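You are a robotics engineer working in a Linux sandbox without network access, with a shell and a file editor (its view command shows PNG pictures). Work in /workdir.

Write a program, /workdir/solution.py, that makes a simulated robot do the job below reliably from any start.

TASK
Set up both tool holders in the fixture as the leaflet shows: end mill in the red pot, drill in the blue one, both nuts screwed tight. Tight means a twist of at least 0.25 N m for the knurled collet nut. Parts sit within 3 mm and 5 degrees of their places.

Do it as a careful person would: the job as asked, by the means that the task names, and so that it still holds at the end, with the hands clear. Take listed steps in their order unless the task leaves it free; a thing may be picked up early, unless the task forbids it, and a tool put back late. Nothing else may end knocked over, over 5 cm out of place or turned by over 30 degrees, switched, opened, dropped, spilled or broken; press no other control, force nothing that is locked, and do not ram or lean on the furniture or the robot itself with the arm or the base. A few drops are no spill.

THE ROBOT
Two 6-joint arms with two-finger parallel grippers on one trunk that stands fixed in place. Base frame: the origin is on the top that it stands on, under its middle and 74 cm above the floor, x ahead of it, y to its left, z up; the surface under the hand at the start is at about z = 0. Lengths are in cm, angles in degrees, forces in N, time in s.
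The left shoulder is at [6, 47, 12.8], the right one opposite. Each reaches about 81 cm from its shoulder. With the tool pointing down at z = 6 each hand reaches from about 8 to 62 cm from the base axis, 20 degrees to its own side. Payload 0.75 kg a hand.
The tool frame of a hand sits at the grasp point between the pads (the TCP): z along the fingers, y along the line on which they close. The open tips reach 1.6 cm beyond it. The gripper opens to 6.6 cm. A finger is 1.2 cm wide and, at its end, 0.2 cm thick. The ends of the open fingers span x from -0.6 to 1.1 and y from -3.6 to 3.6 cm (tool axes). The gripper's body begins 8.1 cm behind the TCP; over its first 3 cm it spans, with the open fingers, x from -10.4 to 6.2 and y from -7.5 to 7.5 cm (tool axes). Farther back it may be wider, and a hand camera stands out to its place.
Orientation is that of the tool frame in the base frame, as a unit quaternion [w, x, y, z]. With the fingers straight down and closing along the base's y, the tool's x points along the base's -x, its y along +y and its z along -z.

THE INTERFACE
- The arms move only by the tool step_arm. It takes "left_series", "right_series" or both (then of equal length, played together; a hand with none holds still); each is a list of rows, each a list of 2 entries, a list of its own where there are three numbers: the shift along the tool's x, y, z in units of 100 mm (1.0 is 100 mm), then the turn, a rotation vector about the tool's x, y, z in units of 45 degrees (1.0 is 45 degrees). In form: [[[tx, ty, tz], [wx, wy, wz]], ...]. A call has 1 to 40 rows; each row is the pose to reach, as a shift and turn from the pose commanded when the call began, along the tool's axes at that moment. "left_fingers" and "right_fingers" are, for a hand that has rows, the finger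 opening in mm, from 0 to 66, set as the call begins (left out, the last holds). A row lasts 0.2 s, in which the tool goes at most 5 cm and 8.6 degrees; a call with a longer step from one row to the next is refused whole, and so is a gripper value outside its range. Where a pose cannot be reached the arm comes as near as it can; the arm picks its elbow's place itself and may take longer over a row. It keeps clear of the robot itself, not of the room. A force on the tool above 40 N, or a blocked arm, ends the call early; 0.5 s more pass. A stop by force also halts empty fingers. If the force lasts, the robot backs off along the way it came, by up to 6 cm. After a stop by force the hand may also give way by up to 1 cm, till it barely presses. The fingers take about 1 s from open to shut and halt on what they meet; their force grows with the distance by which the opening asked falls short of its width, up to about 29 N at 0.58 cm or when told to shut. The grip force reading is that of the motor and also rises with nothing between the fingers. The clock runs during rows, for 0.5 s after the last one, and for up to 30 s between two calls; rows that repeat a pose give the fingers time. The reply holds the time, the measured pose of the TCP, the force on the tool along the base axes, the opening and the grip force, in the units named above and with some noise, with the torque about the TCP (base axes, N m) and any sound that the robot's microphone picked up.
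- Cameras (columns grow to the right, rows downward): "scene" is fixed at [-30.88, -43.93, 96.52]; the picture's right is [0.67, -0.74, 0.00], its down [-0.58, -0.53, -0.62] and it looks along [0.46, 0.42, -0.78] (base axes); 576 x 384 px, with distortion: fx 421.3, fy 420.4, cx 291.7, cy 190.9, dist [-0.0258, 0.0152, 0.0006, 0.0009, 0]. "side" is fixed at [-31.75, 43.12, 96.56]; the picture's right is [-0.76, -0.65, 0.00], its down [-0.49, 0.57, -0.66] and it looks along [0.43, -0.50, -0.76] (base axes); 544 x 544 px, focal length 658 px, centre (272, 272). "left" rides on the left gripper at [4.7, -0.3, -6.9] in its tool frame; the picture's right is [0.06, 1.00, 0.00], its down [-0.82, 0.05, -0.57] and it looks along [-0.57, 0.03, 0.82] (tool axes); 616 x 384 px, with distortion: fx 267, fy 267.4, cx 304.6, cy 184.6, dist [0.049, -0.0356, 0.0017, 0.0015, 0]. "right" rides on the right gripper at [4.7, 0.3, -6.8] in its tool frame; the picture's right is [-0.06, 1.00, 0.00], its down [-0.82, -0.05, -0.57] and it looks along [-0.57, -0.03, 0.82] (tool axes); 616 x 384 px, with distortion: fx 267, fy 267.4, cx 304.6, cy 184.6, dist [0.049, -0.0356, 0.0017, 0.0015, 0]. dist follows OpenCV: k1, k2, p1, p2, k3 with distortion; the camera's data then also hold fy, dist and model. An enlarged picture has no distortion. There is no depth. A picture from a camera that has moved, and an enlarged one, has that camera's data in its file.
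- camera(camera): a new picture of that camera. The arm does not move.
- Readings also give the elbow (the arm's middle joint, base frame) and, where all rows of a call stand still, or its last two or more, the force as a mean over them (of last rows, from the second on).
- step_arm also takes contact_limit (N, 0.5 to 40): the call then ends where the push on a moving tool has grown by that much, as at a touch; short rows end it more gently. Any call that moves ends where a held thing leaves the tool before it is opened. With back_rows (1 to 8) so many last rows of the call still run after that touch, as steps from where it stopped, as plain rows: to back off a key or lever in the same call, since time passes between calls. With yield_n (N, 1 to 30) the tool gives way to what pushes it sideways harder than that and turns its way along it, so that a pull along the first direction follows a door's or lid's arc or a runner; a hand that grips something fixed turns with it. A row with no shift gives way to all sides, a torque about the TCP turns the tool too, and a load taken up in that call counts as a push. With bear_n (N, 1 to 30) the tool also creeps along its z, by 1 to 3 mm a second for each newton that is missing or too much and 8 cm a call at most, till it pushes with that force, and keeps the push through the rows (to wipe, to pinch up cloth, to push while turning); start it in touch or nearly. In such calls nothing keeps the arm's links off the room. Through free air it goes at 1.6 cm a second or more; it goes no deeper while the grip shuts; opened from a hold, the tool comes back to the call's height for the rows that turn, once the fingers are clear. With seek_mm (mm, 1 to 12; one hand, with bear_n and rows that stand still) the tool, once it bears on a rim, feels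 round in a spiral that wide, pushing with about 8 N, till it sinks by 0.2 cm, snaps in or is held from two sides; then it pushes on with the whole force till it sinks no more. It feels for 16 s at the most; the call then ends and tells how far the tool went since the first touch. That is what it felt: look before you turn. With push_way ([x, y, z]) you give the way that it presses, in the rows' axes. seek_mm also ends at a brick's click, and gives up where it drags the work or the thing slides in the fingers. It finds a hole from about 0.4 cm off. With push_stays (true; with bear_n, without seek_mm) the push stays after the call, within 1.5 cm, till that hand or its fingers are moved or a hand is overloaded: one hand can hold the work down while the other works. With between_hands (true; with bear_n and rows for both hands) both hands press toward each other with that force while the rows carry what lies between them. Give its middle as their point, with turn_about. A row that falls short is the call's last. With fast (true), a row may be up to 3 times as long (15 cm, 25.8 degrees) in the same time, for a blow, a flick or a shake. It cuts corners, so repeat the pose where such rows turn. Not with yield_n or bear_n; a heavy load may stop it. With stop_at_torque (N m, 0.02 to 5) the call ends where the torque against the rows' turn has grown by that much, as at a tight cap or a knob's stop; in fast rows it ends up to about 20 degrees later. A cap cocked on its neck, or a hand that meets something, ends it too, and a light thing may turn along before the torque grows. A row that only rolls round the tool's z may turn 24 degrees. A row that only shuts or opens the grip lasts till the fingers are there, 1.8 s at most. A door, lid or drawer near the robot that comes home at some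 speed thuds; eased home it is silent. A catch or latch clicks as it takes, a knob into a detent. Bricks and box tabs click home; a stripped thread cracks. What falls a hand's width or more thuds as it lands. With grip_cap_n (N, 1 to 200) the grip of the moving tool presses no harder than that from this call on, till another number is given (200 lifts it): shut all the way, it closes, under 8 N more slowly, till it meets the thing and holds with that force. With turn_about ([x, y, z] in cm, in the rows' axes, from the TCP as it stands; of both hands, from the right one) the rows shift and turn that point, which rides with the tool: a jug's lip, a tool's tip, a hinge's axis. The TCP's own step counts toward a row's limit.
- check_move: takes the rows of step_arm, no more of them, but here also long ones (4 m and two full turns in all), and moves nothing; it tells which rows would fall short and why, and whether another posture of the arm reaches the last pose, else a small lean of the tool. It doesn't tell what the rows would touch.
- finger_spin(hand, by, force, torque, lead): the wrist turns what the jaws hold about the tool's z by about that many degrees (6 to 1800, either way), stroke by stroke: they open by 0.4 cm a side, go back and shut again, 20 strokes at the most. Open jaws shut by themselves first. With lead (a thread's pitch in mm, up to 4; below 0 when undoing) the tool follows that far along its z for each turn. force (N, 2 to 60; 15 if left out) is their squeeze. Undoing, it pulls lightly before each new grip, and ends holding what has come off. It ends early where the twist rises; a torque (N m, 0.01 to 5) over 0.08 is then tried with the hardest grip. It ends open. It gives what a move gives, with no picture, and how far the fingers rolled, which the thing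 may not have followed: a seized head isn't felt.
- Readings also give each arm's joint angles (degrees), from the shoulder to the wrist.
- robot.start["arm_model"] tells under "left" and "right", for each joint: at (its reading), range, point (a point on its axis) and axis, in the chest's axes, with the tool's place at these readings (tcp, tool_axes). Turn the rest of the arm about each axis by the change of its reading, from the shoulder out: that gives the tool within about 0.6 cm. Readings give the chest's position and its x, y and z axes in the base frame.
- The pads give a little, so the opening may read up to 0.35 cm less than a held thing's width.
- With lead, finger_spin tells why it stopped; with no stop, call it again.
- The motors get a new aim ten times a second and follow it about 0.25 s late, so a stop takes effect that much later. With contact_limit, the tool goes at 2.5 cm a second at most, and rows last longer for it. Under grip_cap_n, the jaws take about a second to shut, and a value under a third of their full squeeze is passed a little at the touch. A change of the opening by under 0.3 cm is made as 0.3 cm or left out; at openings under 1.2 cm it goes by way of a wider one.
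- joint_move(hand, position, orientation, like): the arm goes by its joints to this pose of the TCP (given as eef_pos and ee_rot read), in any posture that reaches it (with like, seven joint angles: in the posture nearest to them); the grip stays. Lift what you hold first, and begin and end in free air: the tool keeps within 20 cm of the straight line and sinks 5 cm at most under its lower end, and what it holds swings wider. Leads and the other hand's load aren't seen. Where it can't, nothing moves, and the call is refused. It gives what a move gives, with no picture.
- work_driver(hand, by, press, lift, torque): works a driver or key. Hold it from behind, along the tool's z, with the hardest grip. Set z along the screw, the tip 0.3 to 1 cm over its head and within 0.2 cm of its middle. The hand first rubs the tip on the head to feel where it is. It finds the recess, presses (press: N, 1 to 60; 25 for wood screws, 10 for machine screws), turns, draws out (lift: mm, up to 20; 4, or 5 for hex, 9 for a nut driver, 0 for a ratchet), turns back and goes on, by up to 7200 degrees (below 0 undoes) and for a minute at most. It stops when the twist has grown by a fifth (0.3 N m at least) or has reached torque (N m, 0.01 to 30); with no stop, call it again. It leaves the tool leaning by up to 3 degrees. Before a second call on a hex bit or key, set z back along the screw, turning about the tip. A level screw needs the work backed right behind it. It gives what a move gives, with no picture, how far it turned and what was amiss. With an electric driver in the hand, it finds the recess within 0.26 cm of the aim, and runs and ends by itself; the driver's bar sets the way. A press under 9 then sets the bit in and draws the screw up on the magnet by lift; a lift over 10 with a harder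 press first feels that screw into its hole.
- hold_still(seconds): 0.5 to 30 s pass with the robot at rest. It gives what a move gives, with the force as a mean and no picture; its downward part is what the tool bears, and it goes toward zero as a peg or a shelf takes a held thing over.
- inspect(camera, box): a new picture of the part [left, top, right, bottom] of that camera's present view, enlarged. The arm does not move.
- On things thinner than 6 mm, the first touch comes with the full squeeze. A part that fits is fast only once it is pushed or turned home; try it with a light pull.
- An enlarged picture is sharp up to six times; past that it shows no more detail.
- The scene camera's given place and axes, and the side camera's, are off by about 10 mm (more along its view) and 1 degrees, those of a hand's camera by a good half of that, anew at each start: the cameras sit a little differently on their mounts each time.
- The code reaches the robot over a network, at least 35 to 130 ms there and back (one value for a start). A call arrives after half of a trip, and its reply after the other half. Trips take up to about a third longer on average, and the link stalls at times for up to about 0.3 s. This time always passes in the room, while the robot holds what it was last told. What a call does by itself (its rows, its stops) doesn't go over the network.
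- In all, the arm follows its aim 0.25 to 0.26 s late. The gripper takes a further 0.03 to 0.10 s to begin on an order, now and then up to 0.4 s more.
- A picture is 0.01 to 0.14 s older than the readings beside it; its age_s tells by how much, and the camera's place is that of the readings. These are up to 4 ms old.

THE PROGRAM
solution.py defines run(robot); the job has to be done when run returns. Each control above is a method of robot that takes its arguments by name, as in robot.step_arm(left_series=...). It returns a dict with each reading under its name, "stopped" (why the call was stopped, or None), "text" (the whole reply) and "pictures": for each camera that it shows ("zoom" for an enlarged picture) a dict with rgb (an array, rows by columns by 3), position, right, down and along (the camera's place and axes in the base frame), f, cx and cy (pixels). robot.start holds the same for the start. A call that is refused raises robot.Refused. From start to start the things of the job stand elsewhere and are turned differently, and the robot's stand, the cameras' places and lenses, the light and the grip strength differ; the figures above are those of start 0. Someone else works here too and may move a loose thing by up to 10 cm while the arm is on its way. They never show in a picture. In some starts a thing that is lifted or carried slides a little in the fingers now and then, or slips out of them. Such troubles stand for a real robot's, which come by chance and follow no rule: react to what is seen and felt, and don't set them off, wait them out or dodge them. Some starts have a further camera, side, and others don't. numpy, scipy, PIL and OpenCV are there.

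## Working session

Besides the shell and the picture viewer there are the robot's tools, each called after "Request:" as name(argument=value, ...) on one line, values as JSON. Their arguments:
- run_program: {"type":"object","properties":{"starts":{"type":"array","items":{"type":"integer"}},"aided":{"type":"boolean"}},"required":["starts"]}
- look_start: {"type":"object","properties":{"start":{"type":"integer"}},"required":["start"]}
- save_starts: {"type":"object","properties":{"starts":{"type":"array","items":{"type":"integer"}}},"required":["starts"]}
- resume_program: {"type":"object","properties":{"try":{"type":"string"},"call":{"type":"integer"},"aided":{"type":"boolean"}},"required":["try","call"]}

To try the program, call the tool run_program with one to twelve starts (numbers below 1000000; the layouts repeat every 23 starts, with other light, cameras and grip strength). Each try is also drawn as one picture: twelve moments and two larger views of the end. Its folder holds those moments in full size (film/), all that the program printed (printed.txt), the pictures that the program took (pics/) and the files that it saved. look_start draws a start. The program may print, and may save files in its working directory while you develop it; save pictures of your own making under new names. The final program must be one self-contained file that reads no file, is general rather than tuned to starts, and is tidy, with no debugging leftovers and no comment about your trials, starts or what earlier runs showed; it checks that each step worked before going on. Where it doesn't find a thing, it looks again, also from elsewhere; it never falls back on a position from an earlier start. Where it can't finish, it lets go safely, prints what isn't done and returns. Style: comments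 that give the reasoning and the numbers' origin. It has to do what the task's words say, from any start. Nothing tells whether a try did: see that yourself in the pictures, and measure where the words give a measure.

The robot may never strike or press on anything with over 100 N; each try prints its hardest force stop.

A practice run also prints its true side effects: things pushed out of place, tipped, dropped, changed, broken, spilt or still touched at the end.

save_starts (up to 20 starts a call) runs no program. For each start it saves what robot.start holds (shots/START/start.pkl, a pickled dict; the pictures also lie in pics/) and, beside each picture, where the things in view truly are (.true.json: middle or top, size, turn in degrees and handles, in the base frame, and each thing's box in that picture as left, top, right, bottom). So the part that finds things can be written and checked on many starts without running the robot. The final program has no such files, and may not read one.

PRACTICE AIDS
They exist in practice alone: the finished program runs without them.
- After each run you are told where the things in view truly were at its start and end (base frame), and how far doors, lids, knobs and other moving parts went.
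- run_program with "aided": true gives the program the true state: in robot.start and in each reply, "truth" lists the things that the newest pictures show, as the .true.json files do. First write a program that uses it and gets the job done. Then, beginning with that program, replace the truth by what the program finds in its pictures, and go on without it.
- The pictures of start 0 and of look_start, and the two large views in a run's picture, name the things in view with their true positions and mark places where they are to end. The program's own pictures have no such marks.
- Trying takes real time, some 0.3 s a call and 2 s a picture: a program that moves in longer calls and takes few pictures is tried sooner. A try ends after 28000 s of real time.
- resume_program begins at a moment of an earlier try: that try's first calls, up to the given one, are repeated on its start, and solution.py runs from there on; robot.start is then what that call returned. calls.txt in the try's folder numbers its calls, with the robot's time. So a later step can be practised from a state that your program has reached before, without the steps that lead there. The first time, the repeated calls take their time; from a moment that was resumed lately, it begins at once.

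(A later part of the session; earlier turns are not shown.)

```bash
cd /workdir && cat src/40_arm*
```

```text
# ---------------------------------------------------------------------------------------------
# The arms. Lengths, ranges and joint order are those of robot.start["arm_model"].
# Joints: waist, shoulder, elbow, forearm roll, wrist pitch, wrist roll.
# ---------------------------------------------------------------------------------------------

UPPER_ARM, FOREARM, HAND = np.array([5.955, 0, 30]), 30.0, 20.0
JOINT_AXES = (2, 1, 1, 2, 1, 2)
LINKS = pose([(0, 0, 0), (0, 0, 0), UPPER_ARM, (0, 0, FOREARM), (0, 0, 0), (0, 0, 0)])
# The ranges, less 4 degrees so that an aim may lead the joint. The elbow, straight at 11
# degrees, is kept bent.
LOWEST = np.array([-171, -100, 24, -171, -101, -171]) * DEG
HIGHEST = np.array([171, 66, 174, 171, 122, 171]) * DEG
WIDE_OPEN = 6.6


def link_frames(q):
    """The frames of the six links and of the tool, seen from the shoulder."""
    frames, T = [], np.eye(4)
    for j, axis in enumerate(JOINT_AXES):
        a, b = (axis + 1) % 3, (axis + 2) % 3
        link = np.tile(LINKS[j], q.shape[:-1] + (1, 1))
        link[..., a, a] = link[..., b, b] = np.cos(q[..., j])
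        link[..., b, a] = np.sin(q[..., j])
        link[..., a, b] = -link[..., b, a]
        T = T @ link
        frames.append(T)
    return np.stack(frames + [T @ pose(HAND * Z)], -3)


def joint_angles(T):
    """Joints for tool poses seen from the shoulder, elbow up and wrist bent down; nan if too far."""
    wrist = T[..., :3, 3] - HAND * T[..., :3, 2]
    out, far = np.hypot(wrist[..., 0], wrist[..., 1]), np.linalg.norm(wrist, axis=-1)
    length, bend = np.linalg.norm(UPPER_ARM), np.arctan2(UPPER_ARM[0], UPPER_ARM[2])
    cosine = (far ** 2 + length ** 2 - FOREARM ** 2) / (2 * far * length)
    upper = np.arctan2(out, wrist[..., 2]) - np.arccos(np.clip(cosine, -1, 1))
    fore = np.arctan2(out - length * np.sin(upper), wrist[..., 2] - length * np.cos(upper))
    M = inverse(spin(Z, heading(wrist)) @ spin(Y, fore)) @ T
    q = np.stack([heading(wrist), upper - bend, fore - upper + bend, heading(M[..., :2, 2]),
                  np.arccos(np.clip(M[..., 2, 2], -1, 1)), np.arctan2(M[..., 2, 1], -M[..., 2, 0])], -1)
    return np.where(np.abs(cosine)[..., None] < 1, q, np.nan)


def jacobian(frames):
    """Twist of the tool (shift of the TCP, turn) per radian of each joint, one joint a row."""
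    axes = np.stack([frames[..., j, :3, axis] for j, axis in enumerate(JOINT_AXES)], -2)
    return np.concatenate([np.cross(axes, frames[..., 6:, :3, 3] - frames[..., :6, :3, 3]), axes], -1)


def gravity_torques(q, load):
    """N m on each joint. Link masses (kg) are rough; the calibration scales what they cause."""
    frames = link_frames(q)
    axes, torques = jacobian(frames)[..., 3:], 0
    for link, middle, mass in ((1, (3, 0, 21), 0.8), (2, (0, 0, 16), 0.75), (5, (-1, 0, 10), 0.8),
                               (5, (0, 0, HAND), load)):
        lever = place(frames[..., link, :, :], middle)[..., None, :] - frames[..., :6, :3, 3]
        arm = (np.cross(Z, lever) * axes).sum(-1) * (np.arange(6) <= link)
        torques = torques + 0.098 * np.asarray(mass)[..., None] * arm
    return torques


def told_camera(picture):
    axes = np.array([picture[axis] for axis in ('right', 'down', 'along')]).T
    return pose(picture['position'], Rotation.from_matrix(axes).as_rotvec())


def balls(points, radius):
    points = np.asarray(points, float).reshape(-1, 3)
    return np.c_[points, np.full(len(points), radius)]


@lru_cache(maxsize=32)
def body_balls(opening):
    """Balls (x, y, z, radius) that cover the upper arm, the forearm and the hand, by frame."""
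    upper = np.vstack([balls(grid((0,), (0,), (14, 18, 22, 26)), 2.2),
                       balls(grid((0, 3, 6), (-1.8, 1.8), (30,)), 2.2)])
    fore = balls(grid((0,), (0,), np.linspace(2, 30, 8)), 4)
    fingers = []
    for back in (0, 0.4, 0.8, 1.3, 1.9, 2.6, 3.4, 4.3, 5.3, 6.4, 7.5, 8.7):
        low, high = finger_corners(back)[[0, 3]]
        counts = np.ceil((high - low)[:2] / (0.5 + 0.15 * back)).astype(int) + 1
        section = grid(*map(np.linspace, low[:2], high[:2], counts), low[2:])
        fingers.append(section[((section == low) | (section == high))[:, :2].any(1)])
    fingers = np.vstack(fingers) + (0, opening / 2, 0)
    # The body is the box that the robot's description gives; then the wrist motor and the camera.
    body = grid(np.linspace(-9.2, 5, 9), np.linspace(-6.3, 6.3, 8), (-9.3, -11.5))
    hand = [balls([fingers, fingers * (1, -1, 1)], 0), balls(body, 1.2),
            balls(grid((-4, 0), (-2, 2), (-15, -19)), 4), balls(grid((5.4,), (-1, 1), (-7.9,)), 2.3)]
    return {1: upper, 2: fore, 6: np.vstack(hand)}


class Arm:
    """One arm: what it reads, where it truly is, and how to make it go where it should.

    q always means joint readings. The readings are off by degrees, so true poses come from a
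    model with joint offsets, give under load, and shifts of the foot and of the camera, which is
    fitted anew whenever the hand's camera sees the fixture."""

    # Expected sizes of the model's terms: offsets, give per N m, foot twist, camera twist.
    SPREAD = np.r_[[4 * DEG] * 6, np.array([0.01, 0.15, 0.2, 1, 1, 0.01]) * DEG,
                   [0.8] * 3, [0.7 * DEG] * 3, [0.04] * 3, [0.2 * DEG] * 3]

    def __init__(self, robot, side):
        self.robot, self.side = robot, side
        self.sign = 1 if side == 'left' else -1
        self.shoulder = pose((6, 47 * self.sign, 12.8))
        self.terms, self.sightings, self.load = np.zeros(24), [], 0.0
        self.read(robot.start)
        self.lose_aim()
        picture = robot.start['pictures'][side]
        self.told_mount = inverse(self.nominal(self.q)) @ told_camera(picture)
        self.seat = self.mount = self.told_mount
        self.table_colour = table_colour(colour_features(picture['rgb']), np.array([-0.27, -0.09, 4.4]))
        self.first_view = View(picture, self)

    def nominal(self, q):
        return self.shoulder @ link_frames(q)[..., 6, :, :]

    def read(self, reply):
        """Take the readings. Joints and tool pose are both rounded, so they are averaged."""
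        self.reply = reply
        q = np.delete(reply[self.side + '_joint angles'], 2) * DEG
        q *= np.where([1, 0, 0, 1, 0, 1], -self.sign, 1)
        frames = self.shoulder @ link_frames(q)
        turn = Rotation.from_quat(np.roll(reply[self.side + '_ee_rot'], -1))
        miss = np.r_[reply[self.side + '_eef_pos'] - frames[6, :3, 3],
                     (turn * Rotation.from_matrix(frames[6, :3, :3]).inv()).as_rotvec()]
        scale = 0.03 * DEG / np.r_[[0.01] * 3, [0.04 * DEG] * 3]
        J = jacobian(frames) * scale
        self.q = q + np.linalg.solve(J @ J.T + np.eye(6), J @ (miss * scale))
        self.opening = reply[self.side + '_grip_width']
        self.squeeze = reply[self.side + '_grasp_force']

    # -- where the arm truly is ---------------------------------------------------------------

    def frames_at(self, q, load, terms=None):
        terms = self.terms if terms is None else terms
        true = q + terms[..., :6] + terms[..., 6:12] * gravity_torques(q, load)
        return (self.shoulder @ twist(terms[..., 12:18]))[..., None, :, :] @ link_frames(true)

    def tool_at(self, q, load):
        return self.frames_at(q, load)[..., 6, :, :]

    @property
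    def tool(self):
        return self.tool_at(self.q, self.load)

    def solve(self, T):
        """The readings at which the tool truly is at T; nan where it cannot get there."""
        true = joint_angles(inverse(self.shoulder @ twist(self.terms[12:18])) @ T)
        q = true - self.terms[:6]
        for _ in range(2):
            q = true - self.terms[:6] - self.terms[6:12] * gravity_torques(q, self.load)
        # A nearly straight wrist would make the two roll joints whirl, so that is ruled out too.
        good = ((q > LOWEST) & (q < HIGHEST)).all(-1) & (q[..., 4] > 14 * DEG)
        return np.where(good[..., None], q, np.nan)

    def look(self, box=None):
        if box is None:
            reply = self.robot.camera(camera=self.side)
        else:
            reply = self.robot.inspect(camera=self.side, box=box)
        picture = reply['pictures'][self.side if box is None else 'zoom']
        # The joints creep a little at rest; the picture's own data say where they are now.
        self.q = joint_angles(inverse(self.shoulder) @ told_camera(picture) @ inverse(self.told_mount))
        return View(picture, self)

    def find_mount(self, view):
        """Find where the camera sits on the hand, from the fingers in its picture."""
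        edges, best = FingerEdges(view.opening), None
        # The mount is off by up to 1.5 cm, or 50 px, so the fit begins from the best of many shifts.
        shifts = grid(*[np.linspace(-1.6, 1.6, 17)] * 3)
        local = place(inverse(self.mount) @ pose(shifts), edges.rows[::3, :3])
        uv = view.project(local)
        along = view.project(local + 0.01 * rotate(inverse(self.mount), edges.rows[::3, 3:])) - uv
        u, v = np.moveaxis(np.clip(uv + 0.5, 0, view.size - 1).astype(int), -1, 0)
        distance = view.edge_distance[np.round(heading(along) / np.pi * 8).astype(int) % 8, v, u]
        for shift in shifts[np.argsort(np.minimum(distance, 8).mean(1, dtype=float))[:6]]:
            fit = Fit(edges, view.tool @ pose(shift), [view], None,
                      np.diag([0.5] * 3 + [0.4 * DEG] * 3), reaches=(8, 5, 3, 2, 2))
            best = fit if best is None or fit.support > best.support else best
        if best.support > 0.7:
            self.seat = self.mount = inverse(best.T) @ view.T
            view.place()
        return best.support > 0.7

    def misfits(self, terms, stands):
        """For rows of model terms and fixture poses: the sightings' errors, in standard deviations.

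        The model misses by about 0.5 mm and 0.15 degrees, but alike at like postures; so the
        newest sighting is trusted most, and the model is exact where the hand is now."""
        q, load, seen, covariance = map(np.array, zip(*self.sightings))
        apart = np.minimum(np.abs(q - q[-1]).max(1) / (20 * DEG), 1)
        apart[:-1] = np.maximum(apart[:-1], 0.4)
        miss = (0.1 + apart)[:, None] * np.r_[[0.05] * 3, [0.15 * DEG] * 3]
        whiten = np.linalg.inv(np.linalg.cholesky(covariance + miss[..., None] ** 2 * np.eye(6)))
        cameras = self.frames_at(q, load, terms)[..., 6, :, :] @ self.seat @ twist(terms[..., 18:])
        errors = (whiten @ untwist(inverse(cameras) @ stands @ inverse(seen))[..., None])[..., 0]
        # A sighting that is over 5 deviations off is probably wrong, and counts for less.
        return (errors / np.sqrt(1 + (errors[0] ** 2).sum(1) / 25)[:, None]).reshape(len(terms), -1)

    def add_sighting(self, view, fit):
        """Note the fixture's pose in the camera's frame, with the covariance of a twist there."""
        lever = place(inverse(view.T), place(fit.T, FIXTURE.middle))
        R = view.T[:3, :3].T
        A = np.block([[R, np.cross(lever, R.T).T], [np.zeros((3, 3)), R]])
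        covariance = A @ np.linalg.inv(fit.weight + np.eye(6) * 1e-2) @ A.T
        self.sightings.append((view.q, view.load, inverse(view.T) @ fit.T, covariance))

    # -- moving -------------------------------------------------------------------------------

    def lead(self, q, way):
        """How far the aims must lead the joints to drag them to q, each going its way (+1, -1).

        Measured with small steps: the soft servos sag with the torque on them, and friction,
        which grows with that torque, holds a joint till the aim is some tenths of a degree away."""
        torque = gravity_torques(q, self.load)
        sag = torque * (0, 0.2, 0.08, 0.4, 0.3, 0)
        band = np.array([0.16, 0.52, 0.1, 0.12, 0.19, 0.21]) + np.abs(torque) * (0, 0.09, 0.1, 0.09, 0, 0)
        return (way * band - sag) * DEG

    def lose_aim(self):
        """After a stop the robot's own aim is unknown; begin again from the likeliest."""
        self.way, self.moves = np.zeros(6), 0
        self.aim = self.q + self.lead(self.q, self.way)

    def send(self, aims, opening=None, **options):
        """Play joint aims as rows. True unless the robot stopped early."""
        for first in range(0, len(aims), 40):
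            chunk = aims[first:first + 40]
            steps = untwist(inverse(self.nominal(self.aim)) @ self.nominal(chunk))
            rows = (steps / np.repeat([10, 45 * DEG], 3)).reshape(-1, 2, 3).tolist()
            options[self.side + '_series'] = rows
            if opening is not None:
                options[self.side + '_fingers'] = float(np.clip(opening, 0, WIDE_OPEN) * 10)
            self.read(self.robot.step_arm(**options))
            if self.reply['stopped'] or 'out of reach' in self.reply['text']:
                self.lose_aim()
                return False
            self.aim = chunk[-1]
        return True

    def follow(self, path, speed=20.0, free=True, turning=None, **options):
        """Go through the joint waypoints at up to speed cm/s and turning degrees/s. Rows count from
        the robot's own aim, which is never told: after a free move, the readings correct it."""
        path, aims, moved = np.vstack([self.q, path]), [self.aim], np.zeros(6, bool)
        # In fine work, a joint that goes on as it last went keeps the lead that it has now.
        onward = self.way * (not free)
        extra = self.aim - self.q - self.lead(self.q, self.way)
        for a, b in zip(path, path[1:]):
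            moving = np.abs(b - a) > 0.02 * DEG
            self.way, moved = np.where(moving, np.sign(b - a), self.way), moved | moving
            leg = np.linspace(a, b, 2 + int(np.abs(b - a).max() / (2 * DEG)))
            aims += list(np.where(moved, leg + self.lead(leg, self.way) + extra * (self.way == onward), self.aim))
        aims = np.array(aims)
        poses = self.nominal(aims)
        steps = untwist(inverse(poses[:-1]) @ poses[1:])
        # A row lasts 0.2 s and may turn 8.6 degrees; slow moves turn more slowly too.
        turning = turning or min(37.5, 7.5 + 2.5 * speed)
        cost = np.maximum(np.linalg.norm(steps[:, :3], axis=1) / (0.2 * speed),
                          np.linalg.norm(steps[:, 3:], axis=1) / (0.2 * turning * DEG))
        cost = np.r_[0, np.cumsum(cost + 1e-9)]
        # Easing in and out keeps the soft arm and what hangs in the fingers from swinging.
        count = int(np.ceil(cost[-1])) + 2
        pace = np.minimum(np.minimum(np.arange(count), np.arange(count)[::-1]) + 1, 3) / 3
        times = np.r_[np.cumsum(pace) / pace.sum(), 1] * cost[-1]
        done = self.send(np.array([np.interp(times, cost, joint) for joint in aims.T]).T, **options)
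        if done and free:
            self.moves += 1
            self.aim = self.aim - moved * (path[-1] - self.q) / min(self.moves + 0.1, 3)
        return done

    def line(self, goal, start=None):
        """Joint waypoints along which the tool goes straight to the goal; nan where it cannot."""
        start = self.tool if start is None else start
        step = untwist(inverse(start) @ goal)
        count = 1 + int(max(np.linalg.norm(step[:3]) / 1.0, np.linalg.norm(step[3:]) / (4 * DEG)))
        return self.solve(start @ twist(np.linspace(0, 1, count + 1)[1:, None] * step))

    def slack(self, way):
        """How far the aims have to go, each its way, before the joints begin to follow."""
        return np.maximum(way * (self.q + self.lead(self.q, way) - self.aim), 0.1 * DEG) * (way * self.way < way ** 2)

    def nudge(self, by):
        """Move the joints a little. The slack is only roughly known, so each nudge takes up half."""
        before, way = self.q, np.sign(by)
        done = self.send(np.tile(self.aim + by + way * self.slack(way) / 2, (2, 1)))
        self.way = np.where(way == 0, self.way, way * (way * (self.q - before) > 0.04 * DEG))
        return done

    def settle(self, point, target, tolerance, upward=0.4):
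        """Bring a point that rides with the tool to the target. Returns the miss that is left.

        A joint that is moved lands about 0.06 degrees off, and farther if it has slack to take up;
        so the set of joints is chosen that leaves the least miss with that counted in. A miss in
        height counts by the factor upward, and a degree of tilt counts as 0.7 mm."""
        weights = np.array([1, 1, upward, 4, 4, 4])
        for _ in range(10):
            frames = self.frames_at(self.q, self.load)
            miss = np.r_[target - place(frames[6], point), 0, 0, 0] * weights
            if not tolerance < np.linalg.norm(miss) < 1.0:
                break
            frames[6] = frames[6] @ pose(point)
            options = []
            for chosen in list(product((0, 1), repeat=6))[1:]:
                J = jacobian(frames) * np.outer(chosen, weights)
                by = np.linalg.solve(J @ J.T + np.eye(6), J @ miss)
                scatter = 0.06 * DEG + 0.2 * self.slack(np.sign(by))
                options.append((((by @ J - miss) ** 2).sum() + ((J * scatter[:, None]) ** 2).sum(), by))
            if not self.nudge(min(options, key=lambda option: option[0])[1]):
                break
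        return np.linalg.norm((target - place(self.tool, point)) * weights[:3])

    def carry(self, mass):
        """With another load, the joints no longer stand at the edge of their slack."""
        self.load, self.way = mass, np.zeros(6)

    def fingers(self, opening, force=200):
        """Open to that many cm, or shut (0) with at most that many N."""
        return self.send(np.array([self.aim]), opening, grip_cap_n=force)

    def roll(self, angle, step=20 * DEG, wait=0, **options):
        """Turn the last joint alone, clockwise from behind, by at most step in each row. The first
        rows wait for the fingers. Returns the twist in N m that the hand then holds against."""
        turns = np.linspace(0, angle, 1 + int(np.ceil(abs(angle) / step)))
        self.way[5] = np.sign(angle)
        self.send(self.aim + np.outer(np.pad(turns, (wait, 2), 'edge'), np.eye(6)[5]), **options)
        return -self.tool[:3, 2] @ self.reply[self.side + '_moment']

    def clearance(self, qs, things, opening=None, carried=None):
        """The least gap between arm and things at each of the postures qs.

        carried are more balls, in the tool's frame. The upper arm stands on the arm's own foot."""
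        frames = self.frames_at(qs, self.load)
        body = dict(body_balls(round(self.opening if opening is None else opening, 1)))
        if carried is not None:
            body[6] = np.vstack([body[6], carried])
        points = np.concatenate([place(frames[:, link], b[:, :3]) for link, b in body.items()], 1)
        radii = np.concatenate([b[:, 3] for b in body.values()])
        gaps = points[..., 2] - radii
        # The robot refuses to bring a hand within about 6 cm of its own upper arm's axis.
        hand = place(inverse(frames[:, 1]) @ frames[:, 6], body[6][:, :3])
        own = np.linalg.norm(hand - np.clip(hand[..., 2:], 0, 30) * Z, axis=-1) - body[6][:, 3] - 6
        gaps[:, 0] = np.minimum(gaps[:, 0], own.min(1))
        for thing in things:
            gaps = np.minimum(gaps, thing.gap(points.reshape(-1, 3)).reshape(len(qs), -1) - radii - thing.berth)
        return gaps.min(1)


def calibrate(arms, fixture, free):
    """Fit the arms' models to their sightings, and with free also the fixture's place."""
    spread = np.r_[np.tile(Arm.SPREAD, len(arms)), np.array([10, 10, 1]) * (1 if free else 1e-6)]
    x = np.r_[np.concatenate([arm.terms for arm in arms]), 0, 0, 0] / spread
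    trials = 1e-4 * np.vstack([0 * x, np.eye(len(x))])[:, None]

    def unpack(x):
        values = x * spread
        stand = fixture.T @ pose(values[..., -3:] * (1, 1, 0), values[..., -3:] * Z)
        return np.split(values[..., :-3], len(arms), -1), stand

    for _ in range(4):
        terms, stands = unpack(x + trials)
        errors = np.hstack([arm.misfits(own, stands) for arm, own in zip(arms, terms)])
        J = (errors[1:] - errors[0]) / 1e-4
        x = x - np.linalg.solve(J @ J.T + np.eye(len(x)), J @ errors[0] + x)
    terms, fixture.T = unpack(x)
    for arm, own in zip(arms, terms):
        arm.terms, arm.mount = own, arm.seat @ twist(own[18:])
```

```bash
cd /workdir && cat src/50_bench*
```

```text
# ---------------------------------------------------------------------------------------------
# The bench: what is known of it, getting about over it, and finding things on it.
# ---------------------------------------------------------------------------------------------

class Stuck(Exception):
    """A step could not be done this time."""


class Unseen(Stuck):
    """There is no place to take a picture from."""


class Unanchored(Stuck):
    """A picture that should show the fixture does not."""


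class Lost(Stuck):
    """A thing was looked for all over the bench in vain."""


def area(xs, ys, step):
    return grid(np.arange(*xs, step), np.arange(*ys, step))


# How far a guess may be off (shift, turn): for what stands flat, and for what may lean or lie.
FLAT = np.diag([1, 1, 0.02, 0.002, 0.002, 0.12])
LOOSE = np.diag([0.6, 0.6, 0.5, 0.15, 0.15, 0.15])
SMALL = np.diag([0.4, 0.4, 0.2, 0.05, 0.05, 0.15])

# To find a thing: its solid, the paint that tells it from others, its rests (on the table, on the
# board, in the board's holes or in the stand), the spots to try first, and how coarse these are.
Kind = namedtuple('Kind', 'solid mark rests home spread')
LEFT_SIDE, RIGHT_SIDE = area((-10, 42), (-2, 44), 1.0), area((-2, 36), (-42, -8), 0.5)
TABLE_TOP = area((-21, 57), (-64, 57), 0.5)
KINDS = {
    'leaflet': Kind(LEAFLET, 'paper', resting(LEAFLET, [13.3], yaws=36), area((32, 54), (-28, 16), 2), FLAT),
    'board': Kind(BOARD, 'cream', resting(BOARD, [1.18], yaws=24)[:12], area((0, 36), (-42, -8), 1.5), FLAT),
    'stand': Kind(STAND, 'cream', resting(STAND, [4.41], yaws=24)[:12], area((-4, 38), (0, 38), 1.5), FLAT),
}
for colour, coat in (('blue', 'gold'), ('red', 'violet')):
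    collet, cutter = COLLETS[colour], CUTTERS[colour]
    KINDS[colour, 'holder'] = Kind(HOLDER, None, np.concatenate(
        [resting(HOLDER, [6.45, 8]), resting(HOLDER, [2.2], [78, 90], 24)]), LEFT_SIDE, LOOSE)
    KINDS[colour, 'collet'] = Kind(collet, colour, np.concatenate(
        [resting(collet, [1.7, 2.5, 3.8]), resting(collet, [1.15, 3.25], [83], 12)]), RIGHT_SIDE, SMALL)
    KINDS[colour, 'cutter'] = Kind(cutter, coat, np.concatenate(
        [resting(cutter, [4.9]), resting(cutter, [0.5, 2.6], [90], 24)]), RIGHT_SIDE, SMALL)
    KINDS[colour, 'nut'] = Kind(NUT, 'black', resting(NUT, [1.2, 3.3]), RIGHT_SIDE, SMALL)

# Until it is found, the leaflet may be anywhere at the back. Parts may be moved at any time, so
# the hands travel above a standing holder's height on the left and a cutter's on the right.
UNSEEN_LEAFLET = Thing(Solid([block('other', (28, 58), (-42, 28), (0, 27.5))]))
LITTER = [Thing(Solid([block('other', (-14, 42), ys, (-20, top))]))
          for ys, top in (((-4, 44), 13.5), ((-44, 0), 9))]


def tool_attitude(arm, point, tilt=0.0, lean=0.0, roll=0.0):
    """The tool pointing down over a point, tilted outward, leant sideways and rolled."""
    bearing = heading(point - arm.shoulder[:3, 3])
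    return spin(Z, bearing) @ spin(Y, np.pi - tilt) @ spin(X, lean) @ spin(Z, roll)


def effort(a, b):
    """Roughly the seconds that a move from the joints a to b takes."""
    return (np.abs(b - a) * (3.0, 3.0, 2.5, 1.6, 1.6, 1.6)).max(-1)


def duration(path):
    return effort(path[:-1], path[1:]).sum()


def join_trees(trees, clear):
    """Grow two lists of paths, each from one end of a move, toward random postures till they meet."""
    ends = np.array([tree[0][0] for tree in trees])
    low = np.maximum(ends.min(0) - np.array([20, 25, 40, 40, 40, 60]) * DEG, LOWEST)
    high = np.minimum(ends.max(0) + np.array([20, 25, 40, 40, 40, 60]) * DEG, HIGHEST)
    low[4] = max(low[4], 15 * DEG)

    def nearest(tree, q):
        return tree[effort(np.array([path[-1] for path in tree]), q).argmin()]

    for turn in range(600):
        target = RNG.uniform(low, high)
        branch = nearest(trees[turn % 2], target)
        q = branch[-1] + (target - branch[-1]) * min(1, 0.7 / effort(branch[-1], target))
        if clear(branch[-1], q):
            trees[turn % 2].append(branch + [q])
            a, b = (nearest(tree, q) for tree in trees)
            if clear(a[-1], b[-1]):
                return np.array(a + b[::-1])
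    return None


def shortened(path, clear):
    """The path with random corners cut."""
    for _ in range(30):
        i, j = np.sort(RNG.integers(len(path) - 1, size=2))
        a, b = (path[k] + RNG.choice([0, 0.5, 1]) * (path[k + 1] - path[k]) for k in (i, j))
        cut = np.vstack([path[:i + 1], a, b, path[j + 1:]])
        if duration(cut) < duration(path) - 0.05 and clear(a, b):
            path = cut[np.r_[True, effort(cut[:-1], cut[1:]) > 1e-9]]
    return path


def at_rest(name, T):
    """A small part that is nearly upright is exactly so, on the table, in the board or on it."""
    if name[1] not in BOARD_PLACES or T[2, 2] < np.cos(12 * DEG):
        return T
    middle, floors = place(T, KINDS[name].solid.middle), np.array([0, 0.8, 2.08])
    floor = floors[np.abs(floors - T[2, 3]).argmin()]
    return pose((middle[0], middle[1], floor)) if abs(floor - T[2, 3]) < 0.5 else T


def turns_of(solid):
    """The turns about its own axis at which a part looks different."""
    return spin(Z, np.arange(0, 180, 7.5 if solid is HOLDER else 180) * DEG)


class Bench:
    """things are the places of all that is found, views the pictures that still hold good,
    and held is the name of what is in a hand, with its pose in the tool's frame."""

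    def __init__(self, robot):
        self.left, self.right = Arm(robot, 'left'), Arm(robot, 'right')
        self.things, self.views, self.held, self.active = {}, [], {}, self.left

    def known(self, *but):
        return [thing for name, thing in self.things.items() if name not in but] + ROOM

    def obstacles(self, *but):
        return self.known(*but, *self.held) + ([] if 'leaflet' in self.things else [UNSEEN_LEAFLET])

    def cargo(self):
        """Small balls all over what is held, in the tool's frame."""
        for name, grip in self.held.items():
            return balls(place(grip, KINDS[name].solid.skin), 0.3)
        return None

    # -- getting about ------------------------------------------------------------------------

    def route(self, arm, goal, margin=2.0):
        """Joint waypoints to the goal that keep the margin, or None.

        The margin allows for the sag and lag of a moving arm. Over an end that is itself nearer
        to something, the path need only not come nearer still."""
        ends = np.array([arm.q, goal])
        tools = arm.tool_at(ends, arm.load)
        rules = [(things, cargo, slope, arm.clearance(ends, things, carried=cargo) - 0.3)
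                 for things, cargo, slope in ((LITTER, None, 1.0), (self.obstacles(), self.cargo(), 0.15))]

        def clear(a, b):
            qs = np.linspace(a, b, 3 + int(effort(a, b) / 0.1))
            away = np.linalg.norm(arm.tool_at(qs, arm.load)[:, None, :2, 3] - tools[:, :2, 3], axis=2)
            return all((arm.clearance(qs[k::3], things, carried=cargo)
                        >= np.minimum(margin, (gaps + slope * away[k::3]).min(1))).all()
                       for k in range(3) for things, cargo, slope, gaps in rules)

        # Mostly it is enough to rise at the one end and come down at the other.
        trees = []
        for end, tool in zip(ends, tools):
            rises = arm.solve(pose(np.outer((3, 6, 10, 15, 20), Z)) @ tool)
            trees.append([[end]] + [[end, q] for q in rises if np.isfinite(q).all() and clear(end, q)])
        paths = [np.array(a + b[::-1]) for a, b in product(*trees)]
        for path, (a, b) in sorted(zip(paths, product(*trees)), key=lambda item: duration(item[0])):
            if clear(a[-1], b[-1]):
                return path[1:]
        path = join_trees(trees, clear)
        return None if path is None else shortened(path, clear)[1:]

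    def move(self, arm, path, speed, **options):
        if path is None or not np.isfinite(path).all():
            raise Stuck(f'no clear way for the {arm.side} arm')
        if not arm.follow(path, speed, **options):
            raise Stuck(f'the {arm.side} arm was stopped ({arm.reply["stopped"] or "out of reach"})')

    def travel(self, arm, goal, speed=20.0, **options):
        path = self.route(arm, goal)
        self.move(arm, self.route(arm, goal, margin=1.0) if path is None else path, speed, **options)

    def park(self, arm):
        """High at the arm's own side, where it is in nobody's way."""
        goal = np.array([-5 * arm.sign, 0, 75, 0, 105, 0]) * DEG
        if effort(arm.q, goal) > 0.2:
            self.travel(arm, goal)

    def use(self, arm):
        """Only one arm is over the bench at a time."""
        self.park(self.left if arm is self.right else self.right)
        self.active = arm
        return arm

    def arm_for(self, point):
        """The arm on that point's side. The middle of the bench is as good for either."""
        return self.use(self.active if abs(point[1] + 3) < 11 else self.left if point[1] > 0 else self.right)

    # -- looking ------------------------------------------------------------------------------

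    def sees(self, view, camera, points, but=()):
        """Which points a hand's camera at this pose would show, its fingers as in the view."""
        seen = view.shows(place(inverse(camera), points))
        for thing in self.known(*but, *self.held):
            seen[seen] = ~thing.hides(camera[:3, 3], points[seen])
        return seen

    def look_at(self, arm, points, distance, earlier=(), but=(), slant=0.0):
        """Take a picture of the points, as near and as slanted as asked if there is room for that."""
        for scale, least in ((1, slant), (1.25, slant / 2), (1.6, 0)):
            for q in self.viewpoints(arm, points, distance * scale, earlier, but, least):
                path = self.route(arm, q)
                if path is not None:
                    self.move(arm, path, 20, opening=None if self.held else WIDE_OPEN)
                    return self.look(arm)
        raise Unseen(f'no place for the {arm.side} hand to look from')

    def viewpoints(self, arm, points, distance, earlier, but, slant):
        """The best few postures in which the camera shows the points, and from another side than
        in the earlier views. slant is the least angle of the line of sight from the vertical."""
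        need, before = np.ones(len(points)), []
        for view in earlier:
            rays = points - view.eye
            seen = self.sees(view, view.T, points, but) & (np.linalg.norm(rays, axis=1) < 1.6 * distance)
            need = need * np.where(seen, 0.45, 1)
            before.append((seen, rays))
        count = 800
        aims = points[RNG.choice(len(points), count, p=need / need.sum())]
        aims = (aims + np.average(points, 0, need)) / 2
        attitudes = RNG.uniform(-1, 1, (3, count)) * [[50], [35], [140]] * DEG
        cameras = tool_attitude(arm, aims, *attitudes) @ arm.mount
        # The upper middle of the picture, 15 degrees off the camera's axis, is clear of the fingers.
        sight = rotate(cameras, [(0, -0.26, 0.97)])[:, 0]
        cameras[:, :3, 3] = aims - sight * distance * RNG.uniform(0.9, 1.35, (count, 1))
        qs = arm.solve(cameras @ inverse(arm.mount))
        slants = angle_between(sight, -Z)
        good = np.flatnonzero(np.isfinite(qs[:, 0]) & (slants >= slant) & (slants < 60 * DEG))
        if len(good):
            good = good[arm.clearance(qs[good], self.obstacles() + LITTER, WIDE_OPEN, self.cargo()) > 2.0][:80]
        merit = np.zeros(len(good))
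        for i, k in enumerate(good):
            rays = points - cameras[k, :3, 3]
            worth = need * self.sees(arm.first_view, cameras[k], points, but)
            worth *= np.minimum(1, 1.2 * distance / np.linalg.norm(rays, axis=1)) ** 2
            for seen, old in before:
                worth *= np.where(seen, np.minimum(1, 0.2 + angle_between(rays, old) / (35 * DEG)), 1)
            merit[i] = worth.sum() / (6 + effort(arm.q, qs[k]))
        return qs[good[np.argsort(-merit)[:min(3, (merit > 0).sum())]]]

    def look_over(self, arm, name, earlier=(), slant=0.0):
        """Take a close picture of a thing whose place is known."""
        thing = self.things[name]
        axis = np.outer(np.linspace(0, thing.solid.high[2], 30), Z)
        points = place(thing.T, np.vstack([some(thing.solid.creases[:, :3], 100), axis]))
        points = points[np.min([other.gap(points) for other in self.known(name)], 0) > 0.1]
        return self.look_at(arm, some(points, 40), 18 + thing.solid.radius, earlier, [name], slant)

    def look(self, arm):
        """Take a picture; where it shows the fixture, that sharpens the arm's calibration."""
        view = arm.look()
        for name, grip in self.held.items():
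            self.things[name].T = view.tool @ grip
        fit = self.sight_fixture(view)
        view.anchored = fit is not None
        if view.anchored:
            flat = pose(place(fit.T, 6 * Z) * (1, 1, 0), heading(fit.T[:3, 0]) * Z)
            fixture = self.things.setdefault('fixture', Thing(FIXTURE, flat))
            # The fixture stands loose. An arm is true to 2 mm after eight sightings; so if the
            # plate's ends are seen farther off than that, it is the fixture that has moved.
            off = np.linalg.norm(place(flat - fixture.T, np.outer((-10, 10), X)), axis=1).max()
            if len(arm.sightings) >= 4 and off > max(0.35, 2.35 - len(arm.sightings) / 4):
                self.shift_fixture(flat)
            arm.add_sighting(view, fit)
            # Once other things are placed by it, the fixture's place is no longer open to change.
            free = len(self.things) == 1
            arms = [one for one in (self.left, self.right) if one.sightings] if free else [arm]
            calibrate(arms, fixture, free)
            view.place()
        self.views = self.views[-13:] + [view]
        return view

    def with_fixture_at(self, T):
        """The things as they would be if the fixture had gone to T with all that is in its pots."""
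        things, before = dict(self.things), self.things['fixture'].T
        for name, thing in self.things.items():
            if (np.abs(place(inverse(before), thing.middle)[:2]) < (7.6, 3.1)).all() and name not in self.held:
                things[name] = Thing(thing.solid, T @ inverse(before) @ thing.T)
        return things

    def shift_fixture(self, T):
        """Move the fixture to T, and rewrite the sightings as if it had always been there."""
        change = inverse(self.things['fixture'].T) @ T
        for arm in (self.left, self.right):
            arm.sightings = [(q, load, seen @ change, spread) for q, load, seen, spread in arm.sightings]
        for name, thing in self.with_fixture_at(T).items():
            self.things[name].T = thing.T

    def sight_fixture(self, view):
        """The fixture's fit in a view, or None. It is sought where it was, near there, and all over."""
        def fit_at(T, *how):
            things = self.with_fixture_at(T) if self.things else {}
            return Fit(FIXTURE, T, [view], [thing for name, thing in things.items() if name != 'fixture'] + ROOM, *how)

        last, calibrated = self.things.get('fixture'), len(view.arm.sightings) >= 3
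        if calibrated:
            fit = fit_at(last.T, LOOSE / 3)
            if fit.count < 60 or fit.support > 0.62:
                return fit if fit.count >= 60 else None
            view.expect([TABLE] + self.known('fixture'))
            fit = fit_at(polish(FIXTURE, last.T[None], [view], FLAT / 2)[0], LOOSE / 3)
            if fit.count >= 80 and fit.support > 0.68:
                return fit
        # An uncalibrated hand may point 10 degrees off: 7 cm sideways and 3 cm in height at the table.
        view.expect([TABLE] + ROOM + [self.things[name] for name in self.held])
        rests = resting(FIXTURE, FIXTURE.middle[2] + np.array([0] if calibrated else [-3, 0, 3]), yaws=20)
        if last is not None:
            rests = rests[angle_between(rests[:, :3, 0], last.T[:3, 0]) < 45 * DEG]
        found = search(FIXTURE, rests, area((0, 34), (-26, 16), 1.5), [view], LOOSE * 1.5)
        fits = [fit_at(T, LOOSE * 2, (8, 6, 4, 3, 2, 2)) for T in found]
        # True fits score 1.3 to 1.8 in edges and colours together, chance fits under 1.1.
        scores = [(fit.support + view.rate(FIXTURE, fit.T[None])[0]) * (fit.count > 250 and fit.support > 0.62)
                  for fit in fits]
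        return fits[np.argmax(scores)] if max(scores, default=0) > 1.25 else None

    def look_at_fixture(self, arm, earlier):
        if 'fixture' in self.things:
            points = place(self.things['fixture'].T, some(FIXTURE.creases[:, :3], 50))
        else:
            points = np.insert(area((6, 28), (-16, 6), 4), 2, 4, axis=1)
        return self.look_at(arm, points, 32, earlier, ['fixture'], 15 * DEG)

    def get_bearings(self, arm):
        """Find the camera's mount and the fixture, and calibrate the arm on four sightings."""
        mounted, views = arm.find_mount(arm.first_view), []
        for _ in range(10):
            views.append(self.look_at_fixture(arm, views))
            if not mounted:
                arm.sightings.clear()
                mounted = arm.find_mount(views[-1])
            if len(arm.sightings) >= 4:
                return
        raise Stuck(f'the {arm.side} hand cannot make out its fingers and the fixture')

    # -- finding ------------------------------------------------------------------------------

    def candidates(self, name, views, last, spots):
        """Poses for a thing, the likeliest first: near its last one, at its places on the board,
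        and only then at any of the spots."""
        solid, _, rests, _, spread = KINDS[name]
        guesses = [] if last is None else [last.T]
        if name[1] in BOARD_PLACES and 'board' in self.things:
            guesses += list(self.things['board'].T @ pose(BOARD_PLACES[name[1]]))
        polished = [polish(solid, T[None], views, spread * 0.6) for T in guesses]
        yield from (T for T, score in sorted(polished, key=lambda item: -item[1]) if score > 0)
        yield from search(solid, rests, spots, views, spread, 4)

    def spot(self, name, spots, last=None, doubted=()):
        """Search the views for a thing. Its pose and True if two near views from different sides
        show it; else the pose that is most worth a closer look, or None, and False."""
        solid, mark, _, _, spread = KINDS[name]
        views, others, hopes = self.views, self.known(name), [(0, None)]
        for view in views:
            view.place()
            view.expect([TABLE] + others)
        for T in self.candidates(name, views, last, spots) if views else ():
            middle = place(T, solid.middle)
            if any(twin.solid is solid and np.linalg.norm(middle - twin.middle) < 2.5 for twin in others):
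                continue
            scores, poses = map(np.array, zip(*[view.witness(solid, T) for view in views]))
            # The right part agrees by 0.4 or more in a near view, a wrong one by -0.4 or less.
            share = agreement(solid, poses, views, mark)
            # From beyond 35 cm a small part is only a dozen pixels wide.
            rays = np.array([view.eye for view in views]) - middle
            votes = np.flatnonzero((scores > 0.25) & (np.linalg.norm(rays, axis=1) < 32 + 2 * solid.radius))
            if share > 0.1 and len(votes) > 1 and angle_between(rays[votes, None], rays[votes]).max() > 25 * DEG:
                # A holder that is taken end for end still has up to 0.45 of its edges supported.
                supports = [Fit(solid, poses[k], [views[k]], others, spread / 2).support for k in votes]
                if np.mean(supports) > (0.55 if solid is HOLDER else 0.42):
                    return at_rest(name, Fit(solid, T, [views[k] for k in votes], others, spread / 2).T), True
            doubts = sum(np.linalg.norm(middle - point) < 1.5 for point in doubted)
            if share > -0.3 and scores.max() > 0.25 and doubts < 4:
                hopes.append(((scores.max() + share + 0.3) / (1 + doubts / 2), T))
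        return max(hopes, key=lambda hope: hope[0])[1], False

    def find(self, name):
        """Look about till a thing is found: round where it last was, then on its own side of the
        bench, then all over. Where it seems to be gets a closer look, four at most for one place."""
        kind, last, doubted = KINDS[name], self.things.pop(name, None), []
        regions = [kind.home] * 6
        if last is not None:
            regions = [TABLE_TOP[np.linalg.norm(TABLE_TOP - last.middle[:2], axis=1) < 16]] * 3 + regions[3:]
        if not isinstance(name, str):
            left, front = TABLE_TOP[:, 1] > 0, TABLE_TOP[:, 0] > 15
            regions += [TABLE_TOP[part] for part in (left & front, left & ~front, ~left & ~front, ~left & front)
                        for _ in range(3)]
        for region in regions:
            points = np.insert(some(region, 120), 2, 2, axis=1)
            for glance in range(4):
                T, sure = self.spot(name, region, last, doubted)
                if sure:
                    self.things[name] = Thing(kind.solid, T)
                    return
                if T is None or glance == 3:
                    break
                doubted.append(place(T, kind.solid.middle))
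                self.glance(place(T, some(kind.solid.creases[:, :3], 120)), 18 + kind.solid.radius, 25 * DEG)
            self.glance(points, 32, 0)
        raise Lost(f'the {describe(name)} is not to be seen')

    def glance(self, points, distance, slant):
        """Look at the points from a new side, if a hand can get to see them at all."""
        with suppress(Unseen):
            self.look_at(self.arm_for(points.mean(0)), points, distance, self.views, slant=slant)


def describe(name):
    if isinstance(name, str):
        return name
    colour, part = name
    return {'red': 'end mill', 'blue': 'drill'}[colour] if part == 'cutter' else f'{part} for the {colour} pot'
```

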